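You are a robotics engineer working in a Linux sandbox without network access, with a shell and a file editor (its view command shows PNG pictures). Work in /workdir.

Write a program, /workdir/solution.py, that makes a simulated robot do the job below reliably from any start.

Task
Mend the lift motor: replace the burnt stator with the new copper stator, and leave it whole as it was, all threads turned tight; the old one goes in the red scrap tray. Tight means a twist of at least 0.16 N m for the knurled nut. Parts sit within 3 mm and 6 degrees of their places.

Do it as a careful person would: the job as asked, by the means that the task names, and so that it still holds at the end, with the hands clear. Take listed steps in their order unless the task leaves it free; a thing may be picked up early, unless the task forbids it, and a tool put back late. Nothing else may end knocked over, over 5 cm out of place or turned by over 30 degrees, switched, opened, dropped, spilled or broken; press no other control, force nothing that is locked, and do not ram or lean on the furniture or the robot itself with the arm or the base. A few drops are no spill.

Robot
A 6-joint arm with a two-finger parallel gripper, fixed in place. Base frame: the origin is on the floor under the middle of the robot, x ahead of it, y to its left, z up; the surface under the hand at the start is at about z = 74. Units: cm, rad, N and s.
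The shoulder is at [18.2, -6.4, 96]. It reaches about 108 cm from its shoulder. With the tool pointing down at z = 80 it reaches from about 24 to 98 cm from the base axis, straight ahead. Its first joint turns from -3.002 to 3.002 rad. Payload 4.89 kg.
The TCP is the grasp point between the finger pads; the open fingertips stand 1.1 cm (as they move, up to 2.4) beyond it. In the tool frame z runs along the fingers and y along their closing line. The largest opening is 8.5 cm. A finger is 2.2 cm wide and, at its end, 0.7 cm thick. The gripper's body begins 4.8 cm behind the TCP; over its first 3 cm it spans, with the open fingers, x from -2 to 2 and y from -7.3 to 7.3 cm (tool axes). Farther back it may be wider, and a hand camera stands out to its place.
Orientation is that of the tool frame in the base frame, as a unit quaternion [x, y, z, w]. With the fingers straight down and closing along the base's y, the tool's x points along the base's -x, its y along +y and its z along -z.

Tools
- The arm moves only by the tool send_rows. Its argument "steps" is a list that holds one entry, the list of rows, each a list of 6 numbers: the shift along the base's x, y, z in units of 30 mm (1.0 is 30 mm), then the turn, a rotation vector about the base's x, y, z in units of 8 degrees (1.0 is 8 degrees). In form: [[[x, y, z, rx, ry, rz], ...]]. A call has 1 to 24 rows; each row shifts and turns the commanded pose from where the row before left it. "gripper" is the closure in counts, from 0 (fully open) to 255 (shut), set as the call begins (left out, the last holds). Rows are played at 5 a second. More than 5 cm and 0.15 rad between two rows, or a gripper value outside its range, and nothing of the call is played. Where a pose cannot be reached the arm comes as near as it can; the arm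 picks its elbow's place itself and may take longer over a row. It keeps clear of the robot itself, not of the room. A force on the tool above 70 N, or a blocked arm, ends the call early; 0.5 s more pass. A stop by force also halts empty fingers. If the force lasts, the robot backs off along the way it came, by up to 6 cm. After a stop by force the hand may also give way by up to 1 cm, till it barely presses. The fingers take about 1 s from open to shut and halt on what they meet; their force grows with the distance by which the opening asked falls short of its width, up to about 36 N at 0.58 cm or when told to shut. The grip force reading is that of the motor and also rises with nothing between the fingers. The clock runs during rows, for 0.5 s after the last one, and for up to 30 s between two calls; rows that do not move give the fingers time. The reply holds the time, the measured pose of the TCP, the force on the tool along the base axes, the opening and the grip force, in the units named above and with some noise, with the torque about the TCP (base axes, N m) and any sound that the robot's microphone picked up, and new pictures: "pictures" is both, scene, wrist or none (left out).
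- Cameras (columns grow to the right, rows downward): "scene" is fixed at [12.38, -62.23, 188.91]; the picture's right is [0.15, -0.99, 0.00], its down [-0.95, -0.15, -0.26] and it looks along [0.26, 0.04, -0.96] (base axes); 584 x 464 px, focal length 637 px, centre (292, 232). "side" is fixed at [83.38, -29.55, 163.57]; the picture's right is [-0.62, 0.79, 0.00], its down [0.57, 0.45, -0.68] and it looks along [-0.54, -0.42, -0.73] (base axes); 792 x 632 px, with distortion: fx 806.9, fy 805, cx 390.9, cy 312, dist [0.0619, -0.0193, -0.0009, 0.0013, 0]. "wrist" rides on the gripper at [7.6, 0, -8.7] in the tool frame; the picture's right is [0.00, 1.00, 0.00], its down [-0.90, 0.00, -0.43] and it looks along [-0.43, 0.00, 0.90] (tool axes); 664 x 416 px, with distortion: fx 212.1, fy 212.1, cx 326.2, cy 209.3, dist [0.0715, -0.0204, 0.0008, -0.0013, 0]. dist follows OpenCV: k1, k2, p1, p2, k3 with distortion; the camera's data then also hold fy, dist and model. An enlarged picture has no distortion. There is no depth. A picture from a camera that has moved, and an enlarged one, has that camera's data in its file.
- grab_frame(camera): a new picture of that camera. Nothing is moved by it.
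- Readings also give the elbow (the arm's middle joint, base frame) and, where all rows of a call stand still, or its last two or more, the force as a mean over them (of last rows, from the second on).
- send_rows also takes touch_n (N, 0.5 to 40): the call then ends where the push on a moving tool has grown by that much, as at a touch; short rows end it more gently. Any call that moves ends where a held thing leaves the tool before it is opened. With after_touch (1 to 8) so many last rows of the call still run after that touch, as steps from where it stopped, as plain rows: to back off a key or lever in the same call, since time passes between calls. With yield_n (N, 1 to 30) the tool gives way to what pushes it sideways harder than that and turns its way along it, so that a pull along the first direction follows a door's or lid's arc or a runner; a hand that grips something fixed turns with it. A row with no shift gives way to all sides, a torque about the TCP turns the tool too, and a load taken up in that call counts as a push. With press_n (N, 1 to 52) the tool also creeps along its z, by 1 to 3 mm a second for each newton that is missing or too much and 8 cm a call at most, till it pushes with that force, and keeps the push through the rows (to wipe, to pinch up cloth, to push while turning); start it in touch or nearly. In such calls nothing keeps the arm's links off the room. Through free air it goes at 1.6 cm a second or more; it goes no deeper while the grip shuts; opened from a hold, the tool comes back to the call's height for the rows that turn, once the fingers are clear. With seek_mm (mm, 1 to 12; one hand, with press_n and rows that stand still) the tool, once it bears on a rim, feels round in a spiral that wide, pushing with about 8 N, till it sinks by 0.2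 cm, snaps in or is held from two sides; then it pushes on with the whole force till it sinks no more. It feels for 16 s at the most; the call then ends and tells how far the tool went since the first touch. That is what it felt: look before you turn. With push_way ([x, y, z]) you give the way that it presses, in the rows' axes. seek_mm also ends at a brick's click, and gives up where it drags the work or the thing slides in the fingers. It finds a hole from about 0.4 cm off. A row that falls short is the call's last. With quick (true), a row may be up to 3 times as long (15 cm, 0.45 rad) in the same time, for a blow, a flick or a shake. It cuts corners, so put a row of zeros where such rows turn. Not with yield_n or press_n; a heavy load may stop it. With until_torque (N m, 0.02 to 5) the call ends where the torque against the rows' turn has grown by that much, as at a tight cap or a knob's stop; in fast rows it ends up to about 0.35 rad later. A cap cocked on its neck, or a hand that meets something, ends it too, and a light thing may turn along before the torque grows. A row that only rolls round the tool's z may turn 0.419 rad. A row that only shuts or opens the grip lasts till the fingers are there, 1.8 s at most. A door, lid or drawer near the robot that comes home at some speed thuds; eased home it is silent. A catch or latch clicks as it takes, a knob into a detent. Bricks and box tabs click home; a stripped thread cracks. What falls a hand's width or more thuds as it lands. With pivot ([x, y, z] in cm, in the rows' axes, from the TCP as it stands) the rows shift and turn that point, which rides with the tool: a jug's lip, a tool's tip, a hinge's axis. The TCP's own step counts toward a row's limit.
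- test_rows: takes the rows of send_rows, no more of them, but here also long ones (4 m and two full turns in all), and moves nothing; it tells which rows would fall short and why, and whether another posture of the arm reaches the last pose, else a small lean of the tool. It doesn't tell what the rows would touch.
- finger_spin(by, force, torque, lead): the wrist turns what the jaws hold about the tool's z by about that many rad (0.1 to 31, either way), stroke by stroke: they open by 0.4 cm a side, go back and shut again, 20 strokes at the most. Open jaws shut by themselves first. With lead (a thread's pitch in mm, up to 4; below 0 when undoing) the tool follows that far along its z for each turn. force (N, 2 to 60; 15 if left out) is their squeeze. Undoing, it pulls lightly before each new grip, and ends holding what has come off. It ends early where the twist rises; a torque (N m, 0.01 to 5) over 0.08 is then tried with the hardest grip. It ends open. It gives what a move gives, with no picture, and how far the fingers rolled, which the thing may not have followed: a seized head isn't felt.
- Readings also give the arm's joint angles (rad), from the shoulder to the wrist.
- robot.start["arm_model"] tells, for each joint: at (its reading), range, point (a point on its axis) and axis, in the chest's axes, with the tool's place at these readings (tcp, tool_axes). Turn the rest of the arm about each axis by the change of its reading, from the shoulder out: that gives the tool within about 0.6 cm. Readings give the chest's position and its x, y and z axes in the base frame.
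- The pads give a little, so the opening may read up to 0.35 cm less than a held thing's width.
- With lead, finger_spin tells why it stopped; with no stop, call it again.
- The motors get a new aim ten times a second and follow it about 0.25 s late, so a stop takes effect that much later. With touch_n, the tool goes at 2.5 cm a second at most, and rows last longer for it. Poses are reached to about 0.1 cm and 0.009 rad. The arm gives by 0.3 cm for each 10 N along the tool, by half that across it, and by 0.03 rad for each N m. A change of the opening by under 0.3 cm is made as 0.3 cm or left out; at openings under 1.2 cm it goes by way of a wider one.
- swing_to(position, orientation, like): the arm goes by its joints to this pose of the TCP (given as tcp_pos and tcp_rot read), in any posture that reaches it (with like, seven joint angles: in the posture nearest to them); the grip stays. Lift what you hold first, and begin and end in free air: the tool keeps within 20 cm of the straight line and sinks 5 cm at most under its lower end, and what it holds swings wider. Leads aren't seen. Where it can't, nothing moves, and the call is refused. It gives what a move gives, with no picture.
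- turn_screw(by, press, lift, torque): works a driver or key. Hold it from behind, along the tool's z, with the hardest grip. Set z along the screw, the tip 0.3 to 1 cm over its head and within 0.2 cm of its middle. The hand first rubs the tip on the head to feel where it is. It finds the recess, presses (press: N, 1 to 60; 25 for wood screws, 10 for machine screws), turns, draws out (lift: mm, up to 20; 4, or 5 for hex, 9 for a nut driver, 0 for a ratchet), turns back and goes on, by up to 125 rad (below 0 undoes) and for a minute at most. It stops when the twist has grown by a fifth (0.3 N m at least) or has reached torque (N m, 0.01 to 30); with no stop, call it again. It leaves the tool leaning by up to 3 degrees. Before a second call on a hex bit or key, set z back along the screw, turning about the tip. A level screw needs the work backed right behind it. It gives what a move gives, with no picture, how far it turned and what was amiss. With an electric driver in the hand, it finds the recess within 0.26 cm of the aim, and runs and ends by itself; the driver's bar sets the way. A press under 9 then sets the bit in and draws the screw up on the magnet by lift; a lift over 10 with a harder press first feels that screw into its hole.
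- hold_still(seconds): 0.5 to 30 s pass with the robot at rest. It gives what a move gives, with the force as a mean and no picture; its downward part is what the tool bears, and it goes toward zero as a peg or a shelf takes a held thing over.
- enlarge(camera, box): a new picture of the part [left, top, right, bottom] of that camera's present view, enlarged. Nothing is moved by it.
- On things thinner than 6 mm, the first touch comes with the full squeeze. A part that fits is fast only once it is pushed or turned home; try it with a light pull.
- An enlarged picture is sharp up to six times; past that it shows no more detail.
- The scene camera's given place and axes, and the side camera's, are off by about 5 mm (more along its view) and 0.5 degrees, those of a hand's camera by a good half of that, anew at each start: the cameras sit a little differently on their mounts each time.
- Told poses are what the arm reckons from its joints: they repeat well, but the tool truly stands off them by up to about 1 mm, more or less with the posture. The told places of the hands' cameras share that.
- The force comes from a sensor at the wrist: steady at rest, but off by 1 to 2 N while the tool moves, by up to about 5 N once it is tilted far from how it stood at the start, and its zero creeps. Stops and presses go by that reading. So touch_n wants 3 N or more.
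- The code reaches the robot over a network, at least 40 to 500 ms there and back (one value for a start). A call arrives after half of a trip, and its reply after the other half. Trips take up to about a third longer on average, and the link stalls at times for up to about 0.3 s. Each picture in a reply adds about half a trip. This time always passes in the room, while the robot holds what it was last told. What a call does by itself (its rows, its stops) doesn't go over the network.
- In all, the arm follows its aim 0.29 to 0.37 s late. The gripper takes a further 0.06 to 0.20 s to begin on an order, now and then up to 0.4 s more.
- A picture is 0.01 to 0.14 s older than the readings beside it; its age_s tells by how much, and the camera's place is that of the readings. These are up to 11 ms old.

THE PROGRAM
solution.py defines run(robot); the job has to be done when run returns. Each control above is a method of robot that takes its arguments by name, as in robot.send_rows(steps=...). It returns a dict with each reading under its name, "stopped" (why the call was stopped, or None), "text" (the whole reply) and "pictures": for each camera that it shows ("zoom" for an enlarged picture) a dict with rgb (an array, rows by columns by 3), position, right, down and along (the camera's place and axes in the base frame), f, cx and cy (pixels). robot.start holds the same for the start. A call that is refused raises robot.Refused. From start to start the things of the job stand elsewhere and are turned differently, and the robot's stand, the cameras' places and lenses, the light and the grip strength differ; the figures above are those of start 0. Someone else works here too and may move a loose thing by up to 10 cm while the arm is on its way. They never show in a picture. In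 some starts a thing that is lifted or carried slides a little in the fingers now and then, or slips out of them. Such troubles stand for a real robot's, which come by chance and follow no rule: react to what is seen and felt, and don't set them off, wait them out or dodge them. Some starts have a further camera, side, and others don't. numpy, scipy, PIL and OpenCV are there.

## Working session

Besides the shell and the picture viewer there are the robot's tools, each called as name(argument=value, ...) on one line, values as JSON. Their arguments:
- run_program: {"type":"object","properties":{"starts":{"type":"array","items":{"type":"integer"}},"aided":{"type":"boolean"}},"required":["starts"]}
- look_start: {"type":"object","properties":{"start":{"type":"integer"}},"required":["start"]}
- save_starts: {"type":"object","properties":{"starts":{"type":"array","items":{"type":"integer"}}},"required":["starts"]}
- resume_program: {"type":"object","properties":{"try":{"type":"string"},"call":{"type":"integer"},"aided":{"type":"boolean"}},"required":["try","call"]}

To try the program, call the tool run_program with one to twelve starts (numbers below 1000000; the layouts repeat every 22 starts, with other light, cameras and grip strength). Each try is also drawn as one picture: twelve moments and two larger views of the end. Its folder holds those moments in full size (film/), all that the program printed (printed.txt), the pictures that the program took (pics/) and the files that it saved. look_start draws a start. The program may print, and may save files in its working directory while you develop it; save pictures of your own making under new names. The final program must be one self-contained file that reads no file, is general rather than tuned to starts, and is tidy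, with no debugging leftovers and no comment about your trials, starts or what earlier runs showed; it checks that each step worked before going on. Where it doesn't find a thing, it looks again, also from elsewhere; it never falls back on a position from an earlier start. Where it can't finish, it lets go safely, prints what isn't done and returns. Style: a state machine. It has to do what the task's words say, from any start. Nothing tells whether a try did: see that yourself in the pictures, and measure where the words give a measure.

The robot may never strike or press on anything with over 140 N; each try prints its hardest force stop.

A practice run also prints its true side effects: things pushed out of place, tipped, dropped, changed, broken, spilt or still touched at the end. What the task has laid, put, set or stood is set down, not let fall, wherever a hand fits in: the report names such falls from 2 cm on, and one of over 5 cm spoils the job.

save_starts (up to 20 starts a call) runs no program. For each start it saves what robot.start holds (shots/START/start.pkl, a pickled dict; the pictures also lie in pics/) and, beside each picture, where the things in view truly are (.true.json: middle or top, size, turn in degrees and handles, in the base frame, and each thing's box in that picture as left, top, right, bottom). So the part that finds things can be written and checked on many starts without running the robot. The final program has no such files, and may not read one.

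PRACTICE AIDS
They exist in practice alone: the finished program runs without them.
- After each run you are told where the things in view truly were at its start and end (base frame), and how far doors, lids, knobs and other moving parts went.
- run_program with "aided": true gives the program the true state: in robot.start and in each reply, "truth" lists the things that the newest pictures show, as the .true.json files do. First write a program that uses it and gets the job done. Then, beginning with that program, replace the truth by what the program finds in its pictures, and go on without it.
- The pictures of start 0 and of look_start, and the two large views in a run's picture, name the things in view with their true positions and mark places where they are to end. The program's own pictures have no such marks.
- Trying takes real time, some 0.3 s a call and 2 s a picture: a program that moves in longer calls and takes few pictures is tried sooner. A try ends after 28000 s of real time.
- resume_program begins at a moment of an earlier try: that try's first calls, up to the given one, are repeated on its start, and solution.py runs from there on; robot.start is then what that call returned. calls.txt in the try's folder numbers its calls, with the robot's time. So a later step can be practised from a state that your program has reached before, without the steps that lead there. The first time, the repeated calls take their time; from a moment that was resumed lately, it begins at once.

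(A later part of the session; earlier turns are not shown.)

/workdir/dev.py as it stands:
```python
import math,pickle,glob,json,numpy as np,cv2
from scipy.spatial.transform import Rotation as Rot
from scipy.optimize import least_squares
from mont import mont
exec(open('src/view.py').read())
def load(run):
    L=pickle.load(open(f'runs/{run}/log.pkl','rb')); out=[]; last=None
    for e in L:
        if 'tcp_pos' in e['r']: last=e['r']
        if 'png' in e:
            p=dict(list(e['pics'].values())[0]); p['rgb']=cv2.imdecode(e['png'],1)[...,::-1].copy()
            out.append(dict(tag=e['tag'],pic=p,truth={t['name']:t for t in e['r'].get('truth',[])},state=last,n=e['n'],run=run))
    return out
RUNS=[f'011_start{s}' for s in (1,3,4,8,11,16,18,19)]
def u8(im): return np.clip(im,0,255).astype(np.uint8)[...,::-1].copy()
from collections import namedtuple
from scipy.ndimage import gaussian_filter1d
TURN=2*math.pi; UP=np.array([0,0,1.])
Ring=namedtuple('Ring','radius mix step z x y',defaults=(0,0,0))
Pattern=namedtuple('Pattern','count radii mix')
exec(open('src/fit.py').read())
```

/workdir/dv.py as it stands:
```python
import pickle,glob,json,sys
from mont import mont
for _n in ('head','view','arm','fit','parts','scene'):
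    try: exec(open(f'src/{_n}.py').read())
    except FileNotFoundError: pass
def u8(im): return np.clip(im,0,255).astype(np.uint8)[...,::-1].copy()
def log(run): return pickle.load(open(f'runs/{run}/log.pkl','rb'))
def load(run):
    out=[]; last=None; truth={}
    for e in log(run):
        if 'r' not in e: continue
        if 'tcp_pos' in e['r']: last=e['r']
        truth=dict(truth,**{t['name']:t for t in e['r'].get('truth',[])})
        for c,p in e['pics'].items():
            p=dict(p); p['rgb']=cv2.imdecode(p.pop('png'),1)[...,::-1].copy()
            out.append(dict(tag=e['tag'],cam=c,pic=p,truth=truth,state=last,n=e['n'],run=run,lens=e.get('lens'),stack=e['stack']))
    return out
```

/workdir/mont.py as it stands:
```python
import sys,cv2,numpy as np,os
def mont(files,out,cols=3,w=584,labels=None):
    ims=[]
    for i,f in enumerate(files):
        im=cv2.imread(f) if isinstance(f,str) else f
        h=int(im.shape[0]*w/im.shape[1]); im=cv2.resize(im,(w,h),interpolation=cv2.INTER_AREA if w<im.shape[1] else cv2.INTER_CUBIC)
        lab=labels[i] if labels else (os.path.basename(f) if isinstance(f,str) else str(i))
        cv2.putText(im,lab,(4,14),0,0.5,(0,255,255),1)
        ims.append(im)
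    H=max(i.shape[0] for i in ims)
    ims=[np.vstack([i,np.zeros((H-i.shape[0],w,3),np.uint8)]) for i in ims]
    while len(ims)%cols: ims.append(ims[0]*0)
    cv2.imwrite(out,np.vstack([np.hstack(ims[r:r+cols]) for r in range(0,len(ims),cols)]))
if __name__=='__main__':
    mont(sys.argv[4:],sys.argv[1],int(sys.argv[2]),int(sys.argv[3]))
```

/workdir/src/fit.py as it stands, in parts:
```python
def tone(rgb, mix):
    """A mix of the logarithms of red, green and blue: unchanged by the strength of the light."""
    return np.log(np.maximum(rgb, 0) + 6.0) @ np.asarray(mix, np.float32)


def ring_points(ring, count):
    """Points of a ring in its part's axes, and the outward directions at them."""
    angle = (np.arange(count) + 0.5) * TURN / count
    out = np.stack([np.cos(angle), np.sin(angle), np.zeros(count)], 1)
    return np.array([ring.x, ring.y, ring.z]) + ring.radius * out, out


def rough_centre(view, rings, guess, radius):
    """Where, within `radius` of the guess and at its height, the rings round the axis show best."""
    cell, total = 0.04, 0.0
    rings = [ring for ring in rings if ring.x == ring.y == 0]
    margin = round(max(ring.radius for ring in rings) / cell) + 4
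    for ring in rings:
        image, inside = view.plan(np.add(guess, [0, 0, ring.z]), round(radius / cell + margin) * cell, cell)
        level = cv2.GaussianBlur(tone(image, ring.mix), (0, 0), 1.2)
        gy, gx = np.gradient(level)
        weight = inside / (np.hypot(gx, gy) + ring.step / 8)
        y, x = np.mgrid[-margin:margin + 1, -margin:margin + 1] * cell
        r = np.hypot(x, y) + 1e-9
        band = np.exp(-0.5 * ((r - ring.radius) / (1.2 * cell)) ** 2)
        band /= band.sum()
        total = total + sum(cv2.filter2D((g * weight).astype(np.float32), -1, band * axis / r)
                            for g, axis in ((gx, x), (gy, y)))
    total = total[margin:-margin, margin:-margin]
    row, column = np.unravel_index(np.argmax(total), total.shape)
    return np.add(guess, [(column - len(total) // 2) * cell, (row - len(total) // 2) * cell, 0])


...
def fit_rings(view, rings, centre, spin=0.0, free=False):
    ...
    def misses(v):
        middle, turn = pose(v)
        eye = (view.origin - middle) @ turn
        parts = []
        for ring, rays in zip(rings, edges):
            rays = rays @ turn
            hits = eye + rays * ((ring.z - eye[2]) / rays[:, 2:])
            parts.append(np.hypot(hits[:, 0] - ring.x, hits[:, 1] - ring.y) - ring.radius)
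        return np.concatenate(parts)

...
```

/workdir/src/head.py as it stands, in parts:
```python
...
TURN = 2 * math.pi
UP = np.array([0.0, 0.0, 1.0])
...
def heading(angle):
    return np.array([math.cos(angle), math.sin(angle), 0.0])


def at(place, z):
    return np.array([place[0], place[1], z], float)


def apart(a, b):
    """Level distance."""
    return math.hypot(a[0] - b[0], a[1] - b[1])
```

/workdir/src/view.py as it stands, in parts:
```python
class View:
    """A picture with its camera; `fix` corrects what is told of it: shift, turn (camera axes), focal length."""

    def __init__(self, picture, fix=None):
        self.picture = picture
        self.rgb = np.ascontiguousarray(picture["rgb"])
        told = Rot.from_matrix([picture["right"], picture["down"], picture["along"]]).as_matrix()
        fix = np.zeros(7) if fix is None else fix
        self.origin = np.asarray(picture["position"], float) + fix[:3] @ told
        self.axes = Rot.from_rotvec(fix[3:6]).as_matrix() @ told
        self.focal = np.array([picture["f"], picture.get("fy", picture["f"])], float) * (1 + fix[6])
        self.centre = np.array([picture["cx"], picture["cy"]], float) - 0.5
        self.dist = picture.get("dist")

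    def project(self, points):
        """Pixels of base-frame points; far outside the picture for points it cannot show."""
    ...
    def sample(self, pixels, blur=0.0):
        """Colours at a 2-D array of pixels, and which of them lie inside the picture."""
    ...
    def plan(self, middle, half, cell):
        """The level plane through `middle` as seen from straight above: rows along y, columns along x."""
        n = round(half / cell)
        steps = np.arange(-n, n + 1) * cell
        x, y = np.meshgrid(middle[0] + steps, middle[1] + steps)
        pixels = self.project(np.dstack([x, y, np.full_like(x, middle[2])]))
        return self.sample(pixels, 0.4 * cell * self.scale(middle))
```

View /workdir/m.png

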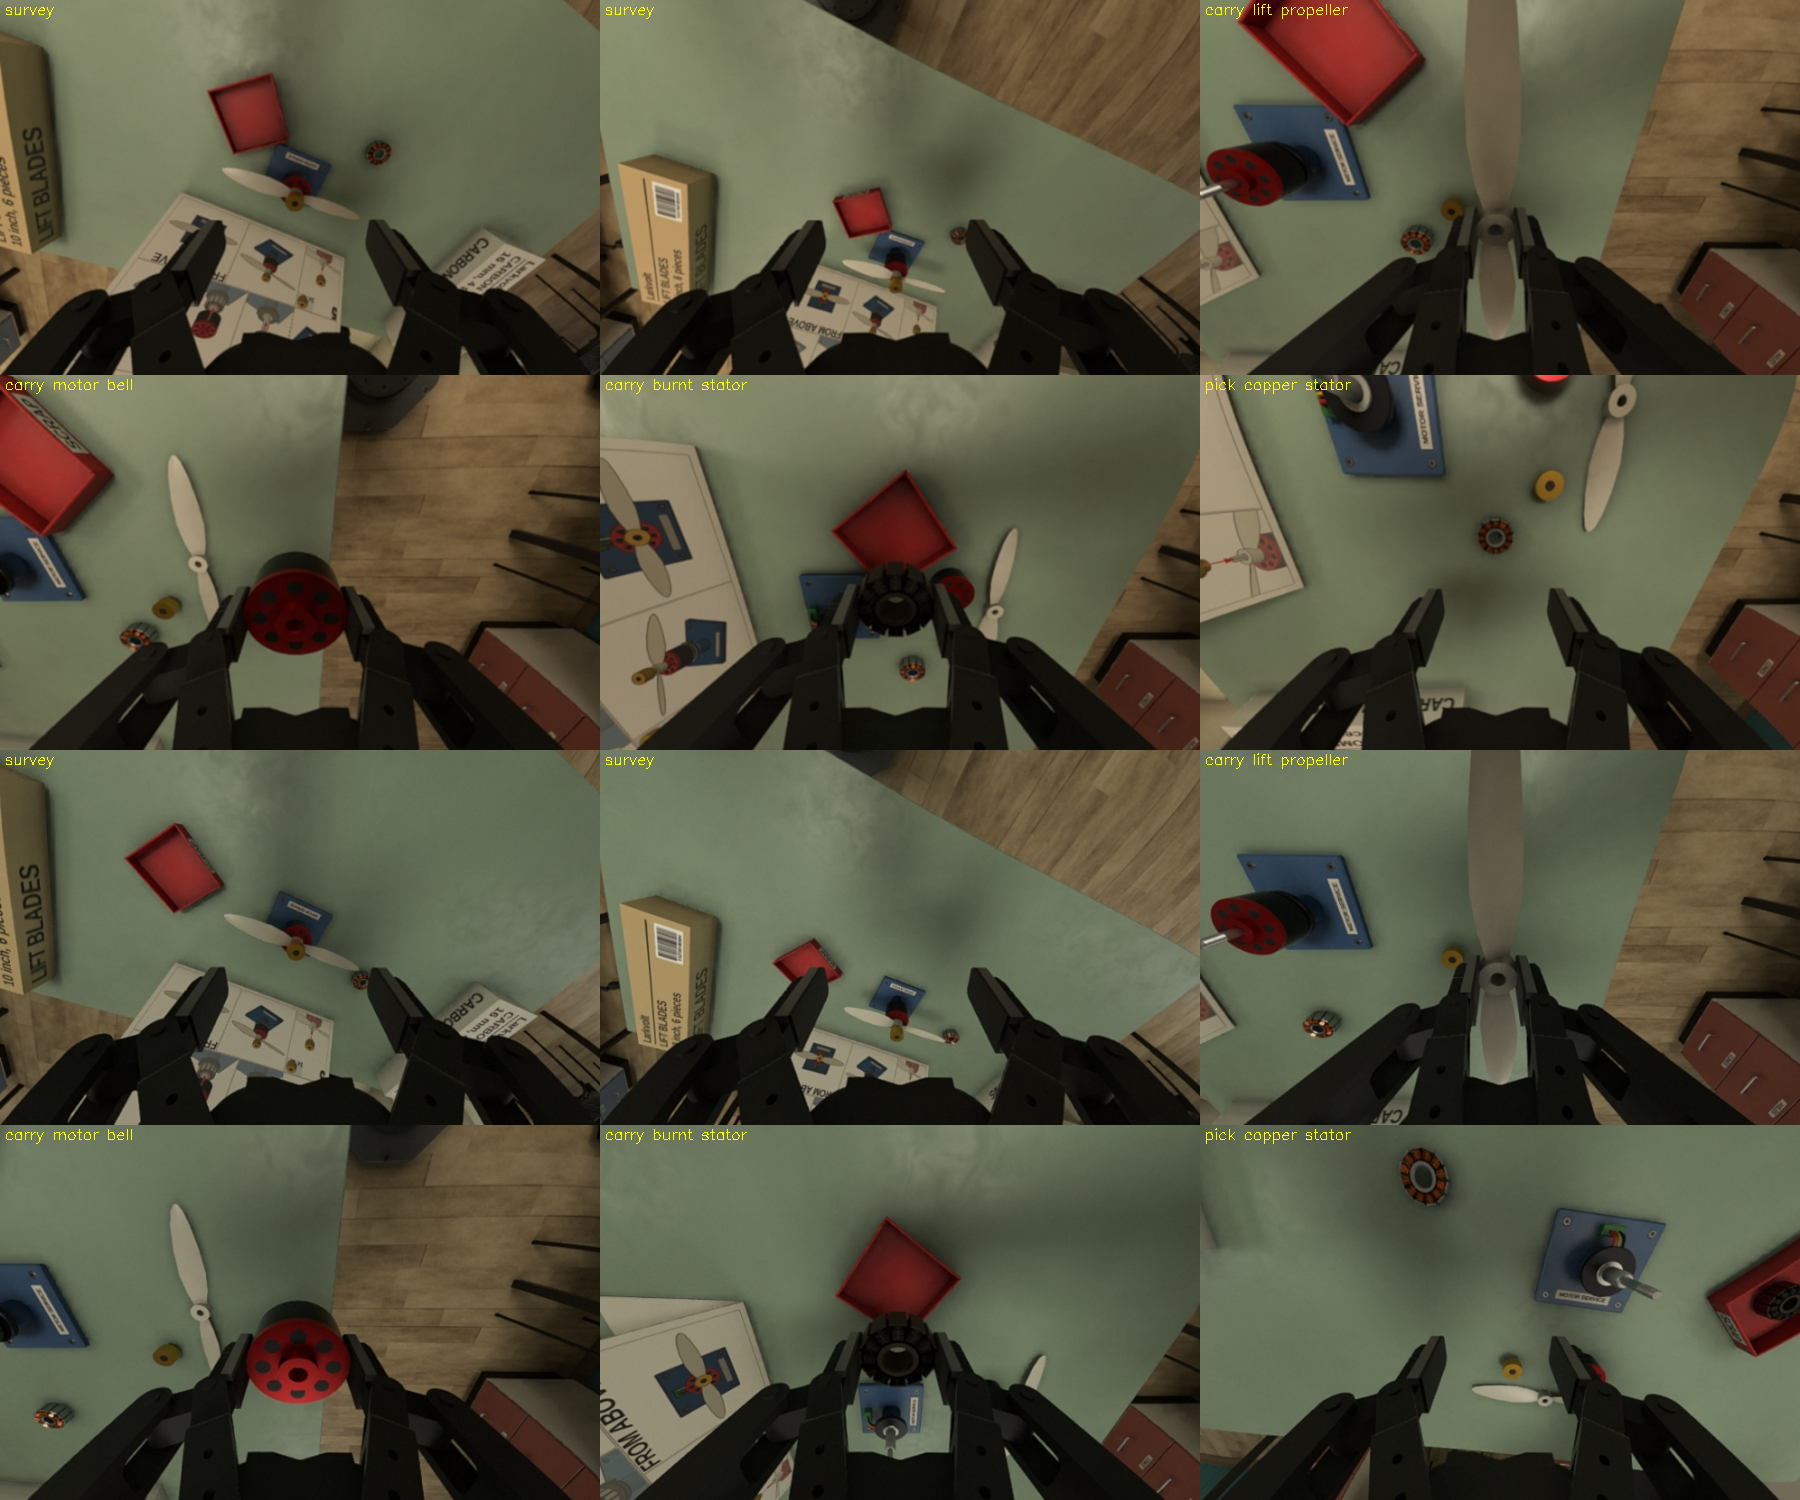

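```bash
cd /workdir && cat > col2.py <<'E'
import dev
from dv import *
import matplotlib; matplotlib.use('Agg'); import matplotlib.pyplot as plt
E
python3 -c "import matplotlib" ; cat > col2.py <<'E'
import dev
from dv import *
def tint(rgb):
    l=np.log(rgb+6.0); return np.stack([l[...,0]-l[...,1],l[...,2]-l[...,1]],-1)
def mode(rgb):
    ch=tint(cv2.GaussianBlur(rgb.astype(np.float32),(0,0),1.5)).reshape(-1,2)
    H,xe,ye=np.histogram2d(*ch.T,bins=[np.arange(-.3,.12,.01),np.arange(-.6,.1,.01)]); H=cv2.GaussianBlur(H,(0,0),2); a,b=np.unravel_index(H.argmax(),H.shape); return np.array([xe[a],ye[b]])+.005
FIX=pickle.load(open('fix.pkl','rb'))
ims=[]
for name,R in (('knurled nut',1.4),('copper stator',2.2),('burnt stator',2.2),('motor bell',2.7),('lift propeller',1.1)):
    for run in dev.RUNS:
        s=pickle.load(open('shots/%s/start.pkl'%run[9:],'rb')); t=mode(s['pictures']['wrist']['rgb'][:220])
        D=dev.load(run); d=[d for d in D if d['tag']=='look '+name][-1]; v=View(d['pic'],FIX[run]); T=d['truth'][name]; c=np.array(T['centre'])+UP*T['size'][2]/2
        t2=mode([d for d in D if d['tag']=='look knurled nut'][-1]['pic']['rgb'])
        if name=='knurled nut': print(run,t,t2)
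        rgb,_=v.plan(c,R,0.15); y,x=np.mgrid[:len(rgb),:len(rgb)]-len(rgb)//2; m=np.hypot(x,y)*0.15<R
        ch=(tint(rgb)-t2)[m]; im=np.full((220,220,3),255,np.uint8)
        for k in range(-2,4): 
            cv2.line(im,(int(60+k*50),0),(int(60+k*50),220),(200,200,200)); cv2.line(im,(0,int(60+k*50)),(220,int(60+k*50)),(200,200,200))
        cv2.circle(im,(60,60),6,(0,200,0))
        for (a,b),col in zip(ch,rgb[m]): cv2.circle(im,(int(60+a*100),int(60-b*100)),1,[int(min(255,1.5*q)) for q in col[::-1]],-1)
        ims.append(im)
mont(ims,'m.png',8,220)
E
python3 col2.py
```

```text
011_start1 [-0.005 -0.235] [-0.005 -0.265]
011_start3 [-0.015 -0.255] [-0.015 -0.265]
011_start4 [-0.095 -0.175] [-0.095 -0.195]
011_start8 [-0.035 -0.245] [-0.035 -0.285]
011_start11 [-0.025 -0.195] [-0.035 -0.235]
011_start16 [-0.025 -0.245] [-0.045 -0.285]
011_start18 [-0.085 -0.145] [-0.095 -0.165]
011_start19 [-0.055 -0.225] [-0.045 -0.255]Traceback (most recent call last):
  File "<string>", line 1, in <module>
    import matplotlib
ModuleNotFoundError: No module named 'matplotlib'
```

View /workdir/m.png

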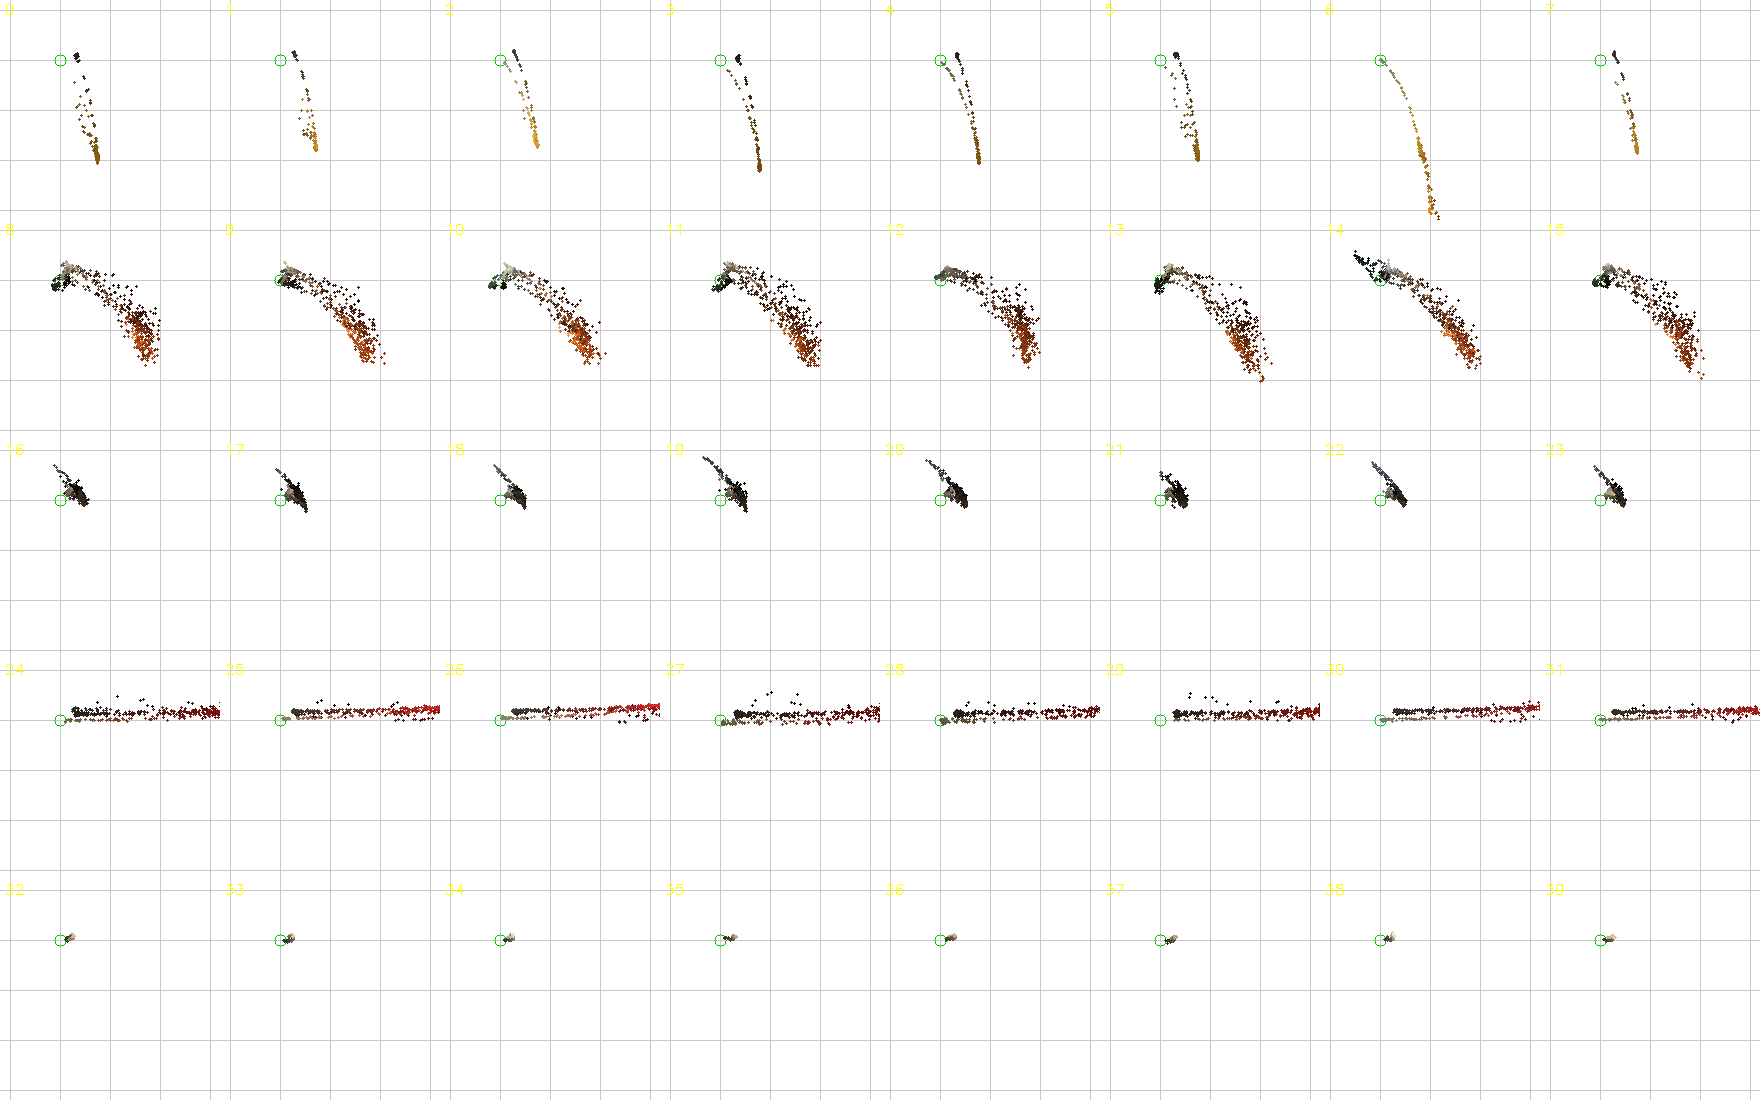

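```bash
cd /workdir && cat > src/parts.py <<'E'
# An edge on a part's top face: outward across it, the colour `mix` rises by at least `step`.
Ring = namedtuple("Ring", "radius mix step x y", defaults=(0.0, 0.0))
# Marks that repeat `count` times round the axis, between two radii.
Pattern = namedtuple("Pattern", "count radii mix")
# Where a part is: the middle of its top face, the way that face looks, the turn of its pattern.
Pose = namedtuple("Pose", "face axis spin")


class Part:
    """A part of the motor. `profile` holds its cylinders (bottom, top, radius), the gripped one
    first; `seat` is the height of its foot over the table in the whole motor, `hold` that of the
    fingertips over its foot; at least the share `share` of it shows in its `colour`."""

    def __init__(self, name, profile, seat, hold, colour, share, rings, pattern=None, period=None):
        self.name, self.profile, self.seat, self.hold = name, profile, seat, hold
        self.colour, self.share, self.rings, self.pattern = colour, share, rings, pattern
        self.period = TURN / pattern.count if pattern else period
        bottom, self.face, self.radius = profile[0]
        self.thickness = self.face - bottom
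        self.opening = min(2 * self.radius + 2.0, 8.5)


NUT = Part("knurled nut", [(0.8, 2.2, 1.5), (0.0, 0.8, 0.8)], 9.6, 0.65, "gold", 0.4,
           [Ring(0.525, (1, 0, -1), 0.3), Ring(1.46, (-1, 0, 1), 0.15)])
PROPELLER = Part("propeller", [(0.0, 1.4, 1.2)], 8.2, 0.15, "pale", 0.35,
                 [Ring(1.195, (-1, -1, -1), 0.1), Ring(0.47, (1, 1, 1), 0.2)], period=TURN / 2)
BELL = Part("bell", [(0.0, 2.8, 2.85), (2.8, 3.4, 1.1)], 4.8, 0.8, "red", 0.08,
            [Ring(2.835, (-1, 1, 0), 0.3)]
            + [Ring(0.44, (1, -1, 0), 0.3, *(1.95 * heading(k * TURN / 8)[:2])) for k in range(8)],
            Pattern(8, (1.7, 2.2), (-1, 1, 0)))
BURNT = Part("burnt stator", [(0.0, 2.0, 2.3)], 4.6, 0.4, "dark", 0.3,
             [Ring(1.19, (-1, 0, 0), 0.2)], Pattern(12, (1.55, 2.0), (1, 0, -1)))
COPPER = Part("copper stator", [(0.0, 2.0, 2.3)], 4.6, 0.4, "copper", 0.06,
              [Ring(1.197, (0, 0, -1), 0.2)], Pattern(12, (1.55, 2.0), (1, 0, -1)))

TABLE = 74.0                    # nominal; gauged by touch before anything is moved
NUT_TOP, SHAFT_TOP = 11.8, 11.4  # heights over the table
TRAY_FLOOR, TRAY_RIM, TRAY_INSIDE = 0.4, 2.5, 5.0
CARRY, LOOKOUT = 16.5, 30.0     # heights of the TCP over the table
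E
sed -i 's/np.array(\[ring.x, ring.y, ring.z\])/np.array([ring.x, ring.y, 0.0])/' src/fit.py
python3 - <<'E'
s=open('/workdir/src/fit.py').read()
s=s.replace('''    for ring in rings:
        image, inside = view.plan(np.add(guess, [0, 0, ring.z]), round(radius / cell + margin) * cell, cell)
''','''    image, inside = view.plan(guess, round(radius / cell + margin) * cell, cell)
    for ring in rings:
''')
s=s.replace("((ring.z - eye[2]) / rays[:, 2:])","(-eye[2] / rays[:, 2:])")
open('/workdir/src/fit.py','w').write(s)
s=open('/workdir/src/view.py').read()
s=s.replace('''def __init__(self, picture, fix=None):
        self.picture = picture
        self.rgb = np.ascontiguousarray(picture["rgb"])
''','''def __init__(self, picture, fix=None, rows=None):
        self.picture = picture
        self.rgb = np.ascontiguousarray(picture["rgb"][:rows])
''')
open('/workdir/src/view.py','w').write(s)
E
cat > src/scene.py <<'E'
def tint(rgb):
    """Redness and blueness against green."""
    return tone(rgb, (1, -1, 0)), tone(rgb, (0, -1, 1))


def table_colour(view):
    """Tint and brightness of the table's mat: the commonest greenish colour of a wide picture."""
    rgb = cv2.GaussianBlur(view.rgb.astype(np.float32), (0, 0), 1.5).reshape(-1, 3)
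    red, blue = tint(rgb)
    bright = rgb[:, 1] > 35
    counts, reds, blues = np.histogram2d(red[bright], blue[bright], [np.arange(-0.3, 0.12, 0.01), np.arange(-0.6, 0.1, 0.01)])
    i, j = np.unravel_index(np.argmax(cv2.GaussianBlur(counts, (0, 0), 2)), counts.shape)
    alike = (np.abs(red - reds[i]) < 0.04) & (np.abs(blue - blues[j]) < 0.08)
    return reds[i] + 0.005, blues[j] + 0.005, np.median(rgb[alike, 1]) if alike.any() else 100.0


def colour_masks(rgb, table):
    """Sorts pixels by their colour against the table's."""
    red, blue = tint(rgb)
    red, blue, light = red - table[0], blue - table[1], rgb.max(-1) / table[2]
    hue, vivid = np.degrees(np.arctan2(blue, red)), np.hypot(red, blue) > 0.45
    return {"table": (red > -0.09) & (red < 0.06) & (np.abs(blue) < 0.17) & (light > 0.22),
            "pale": (red >= 0.06) & (red < 0.24) & (blue > -0.1) & (blue < 0.2) & (light > 0.5),
            "dark": (red > 0.02) & ~vivid & (light <= 0.5),
            "blue": (red < 0.0) & (blue > 0.22),
            "gold": vivid & (hue > -88) & (hue < -55),
            "copper": vivid & (hue >= -52) & (hue < -14),
            "red": vivid & (hue >= -8) & (hue < 25)}


class Patch:
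    """A level square of the room as one picture shows it, sorted by colour."""

    def __init__(self, view, table, middle, half, cell):
        rgb, self.seen = view.plan(middle, half, cell)
        self.middle, self.cell = np.asarray(middle, float), cell
        self.masks = {name: mask & self.seen for name, mask in colour_masks(rgb, table).items()}

    def __getitem__(self, name):
        return self.masks[name]

    def place(self, row, column):
        n = len(self.seen) // 2
        return self.middle + [(column - n) * self.cell, (row - n) * self.cell, 0]

    def share(self, mask, shape, reach, angle=0.0):
        """For each cell, the share of `mask` within a shape laid on it at an angle."""
        steps = np.arange(-math.ceil(reach / self.cell), math.ceil(reach / self.cell) + 1) * self.cell
        x, y = np.meshgrid(steps, steps)
        kernel = shape(x * math.cos(angle) + y * math.sin(angle), y * math.cos(angle) - x * math.sin(angle))
        return cv2.filter2D(mask.astype(np.float32), -1, kernel / kernel.sum(), borderType=cv2.BORDER_CONSTANT)

    def peaks(self, score, least, spacing):
        """Places of the highest scores above `least`, the best first."""
        score, found = score.astype(np.float32), []
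        while score.max() > least and len(found) < 4:
            row, column = np.unravel_index(np.argmax(cv2.GaussianBlur(score, (0, 0), 1.0)), score.shape)
            found.append(self.place(row, column))
            cv2.circle(score, (int(column), int(row)), round(spacing / self.cell), 0.0, -1)
        return found


def band(inner, outer):
    return lambda u, v: (np.hypot(u, v) >= inner) & (np.hypot(u, v) <= outer)


def box(length, width):
    return lambda u, v: (np.abs(u) <= length) & (np.abs(v) <= width)


def frame(inner, outer):
    return lambda u, v: outer(u, v) & ~inner(u, v)


def whole_patch(view, table, z, cell):
    """All of the level z that a wide picture shows well."""
    middle = view.origin + view.axes[2] * (z - view.origin[2]) / min(view.axes[2, 2], -0.5)
    return Patch(view, table, middle, min(1.6 * (view.origin[2] - z), 75.0), cell)


def find_motor(view, table, level):
    """The top of the nut: gold, over a blue plate that has table round it (printed ones have not)."""
    patch = whole_patch(view, table, level + 0.8, 0.5)
    plate = patch.share(patch["blue"], band(0, 7), 7)
    around = patch.share(patch["table"], band(8, 12), 12)
    for place in patch.peaks(plate * (around > 0.3), 0.15, 12):
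        top = Patch(view, table, at(place, level + NUT_TOP - 0.3), 9, 0.2)
        for nut in top.peaks(top.share(top["gold"], band(0, 1.5), 1.5), 0.3, 20):
            return at(nut, level + NUT_TOP)
    return None


def find_tray(view, table, level):
    """The middle of the red tray and the direction of a side, or None."""
    patch = whole_patch(view, table, level + 0.7 * TRAY_RIM, 0.4)
    inside, best = patch["red"].astype(np.float32) - patch["table"], (0.4, None)
    for angle in np.arange(15) * TURN / 60:
        score = (patch.share(inside, box(5.5, 5.5), 8, angle)
                 - 0.5 * patch.share(patch["red"], frame(box(5.5, 5.5), box(7.5, 7.5)), 11, angle))
        if score.max() > best[0]:
            best = score.max(), (patch.peaks(score, 0.0, 999)[0], angle)
    return best[1]


def find_loose(view, table, level, part):
    """Places where something of the part's size and colour lies with free ground round it."""
    patch = whole_patch(view, table, level + 1.4, 0.3)
    ground = patch["table"] | patch["blue"] | (patch["red"] & (part is not BELL))
    if part is PROPELLER:
        score = np.max([patch.share(patch["pale"], box(12.5, 1.2), 13, angle)
                        * patch.share(ground, frame(box(13, 2), box(15, 4)), 16, angle)
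                        for angle in np.arange(30) * TURN / 60], 0)
        return patch.peaks(score, 0.25, 14)
    radius = part.radius
    body = patch.share(patch.seen & ~ground, band(0, radius), radius)
    own = patch.share(patch[part.colour], band(0, radius), radius)
    around = patch.share(ground, band(radius + 1, radius + 3), radius + 3)
    score = body * around * np.minimum(own / part.share, 1) ** 2 * (around > 0.4) * (body > 0.4)
    return patch.peaks(score, 0.25, 2 * radius + 2)


def blade_spin(view, table, face):
    """The direction of the propeller's blades, or None where no blade shows."""
    angle = np.arange(720) * TURN / 720
    radii = np.linspace(6.0, 10.5, 12)[:, None]
    points = face + np.dstack([radii * np.cos(angle), radii * np.sin(angle), np.full((12, 720), -0.7)])
    rgb, inside = view.sample(view.project(points), 0.8)
    pale = (colour_masks(rgb, table)["pale"] & inside).mean(0)
    ridge = gaussian_filter1d(pale, 12, mode="wrap") - gaussian_filter1d(pale, 36, mode="wrap")
    return angle[np.argmax(ridge)] if ridge.max() > 0.15 else None
E
cat > t1.py <<'E'
from dv import *
import time
ims=[]
for i in range(22):
    s=pickle.load(open(f'shots/{i}/start.pkl','rb'))
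    T={t['name']:t for c in s['pictures'] for t in json.load(open(f'shots/{i}/pics/000_{c}.true.json'))['things']}
    line='%2d'%i; t0=time.time()
    for cam in ('scene','side','wrist'):
        v=View(s['pictures'][cam],None,228 if cam=='wrist' else None); tc=table_colour(v)
        m=find_motor(v,tc,74); tr=find_tray(v,tc,74); cs=find_loose(v,tc,74,COPPER)
        line+=' | %s M %4s T %4s S %s'%(cam[:2],'-' if m is None else '%.1f'%apart(m,T['knurled nut']['centre']),'-' if tr is None else '%.1f'%apart(tr[0],T['red scrap tray']['top']),','.join('%.1f'%apart(c,T['copper stator']['centre']) for c in cs))
        if i in (2,6,9,17,19,21):
            M=colour_masks(cv2.GaussianBlur(v.rgb.astype(np.float32),(0,0),0.7),tc); im=np.full_like(v.rgb,128)
            for k,c in dict(table=(0,120,0),pale=(255,255,255),dark=(0,0,0),blue=(255,0,0),gold=(0,255,255),copper=(0,128,255),red=(0,0,255)).items(): im[M[k]]=c
            ims.append(cv2.resize(im,(584,464),interpolation=0))
    print(line,'%.1fs'%(time.time()-t0))
mont(ims,'m.png',6,330)
E
python3 t1.py
```

```text
 0 | sc M  0.8 T  0.7 S 0.9,8.1,20.6 | si M  0.9 T  0.3 S 0.3,16.6 | wr M    - T    - S  0.7s
 1 | sc M  0.6 T  0.9 S 0.6,14.8 | si M  0.4 T  0.6 S 0.2,22.6 | wr M    - T    - S  0.8s
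 2 | sc M  0.9 T  1.1 S 1.3,6.6,67.2,65.8 | si M  0.6 T  1.0 S 0.7,11.1 | wr M    - T 77.6 S  0.9s
 3 | sc M  0.9 T  1.0 S 1.5,12.0 | si M  2.5 T  2.9 S 1.7 | wr M  0.5 T  0.2 S 12.1 0.8s
 4 | sc M  0.3 T  0.4 S 0.5,20.4,48.1 | si M  0.5 T  1.1 S 0.2,28.2 | wr M    - T  0.5 S  0.8s
 5 | sc M  1.4 T  1.4 S 1.6,19.8 | si M  1.6 T  1.4 S 0.6,21.6,90.7 | wr M  2.2 T  0.7 S  0.8s
 6 | sc M  0.2 T  0.5 S 0.3,20.2,26.5 | si M  0.4 T  0.6 S 0.7,30.3 | wr M  0.5 T  0.1 S  0.9s
 7 | sc M  0.5 T  0.5 S 0.6,9.3 | si M  1.6 T  0.4 S 0.2,19.2 | wr M    - T    - S  0.8s
 8 | sc M  1.2 T  0.9 S 1.2,21.1 | si M  1.3 T  1.7 S 0.7,25.3 | wr M    - T  0.9 S  0.8s
 9 | sc M  0.2 T  0.4 S 0.1,13.0 | si M  1.3 T  0.5 S 0.7 | wr M  0.8 T  1.2 S 1.6 0.8s
10 | sc M  0.5 T  0.7 S 0.6,21.7 | si M  1.5 T  3.2 S 0.5 | wr M    - T    - S  0.8s
11 | sc M  0.4 T  0.3 S 0.9,8.0,58.9 | si M  1.4 T  1.3 S 1.4 | wr M    - T  0.5 S 0.4 0.8s
12 | sc M  0.8 T  1.0 S 0.9,11.1 | si M  1.1 T  5.3 S 4.8 | wr M  0.4 T  0.7 S 0.9 0.8s
13 | sc M  0.4 T  0.5 S 0.8,18.0 | si M  0.7 T  0.9 S 0.3 | wr M    - T    - S  0.8s
14 | sc M  0.8 T  1.0 S 1.0,13.6 | si M  0.6 T  0.3 S 0.5 | wr M    - T  0.6 S  0.8s
15 | sc M  0.9 T  1.1 S 1.3,15.4 | si M  1.7 T  0.6 S 0.2,27.2,87.5,83.1 | wr M    - T  0.6 S  0.7s
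16 | sc M  0.3 T  0.3 S 0.3,13.8,77.9 | si M  0.5 T  0.1 S 0.2 | wr M    - T  0.1 S  0.8s
17 | sc M  0.2 T  0.7 S 0.3,14.9,67.0 | si M  1.7 T  0.5 S 0.3,64.1,69.5 | wr M    - T  0.9 S  0.8s
18 | sc M  0.2 T  0.5 S 1.2,12.2 | si M  0.5 T  0.5 S 0.1,16.6 | wr M    - T    - S  0.7s
19 | sc M  1.4 T  1.5 S 1.7,7.8,32.3 | si M  0.2 T  0.7 S 0.2 | wr M  2.4 T  0.6 S 1.5 0.8s
20 | sc M  0.3 T  0.3 S 0.1,24.6 | si M  1.0 T  0.5 S 0.3,22.1 | wr M  1.3 T  1.4 S  0.9s
21 | sc M  0.6 T  1.0 S 0.7,28.3 | si M  1.1 T  1.2 S 0.5 | wr M    - T    - S 0.5 0.8s
```

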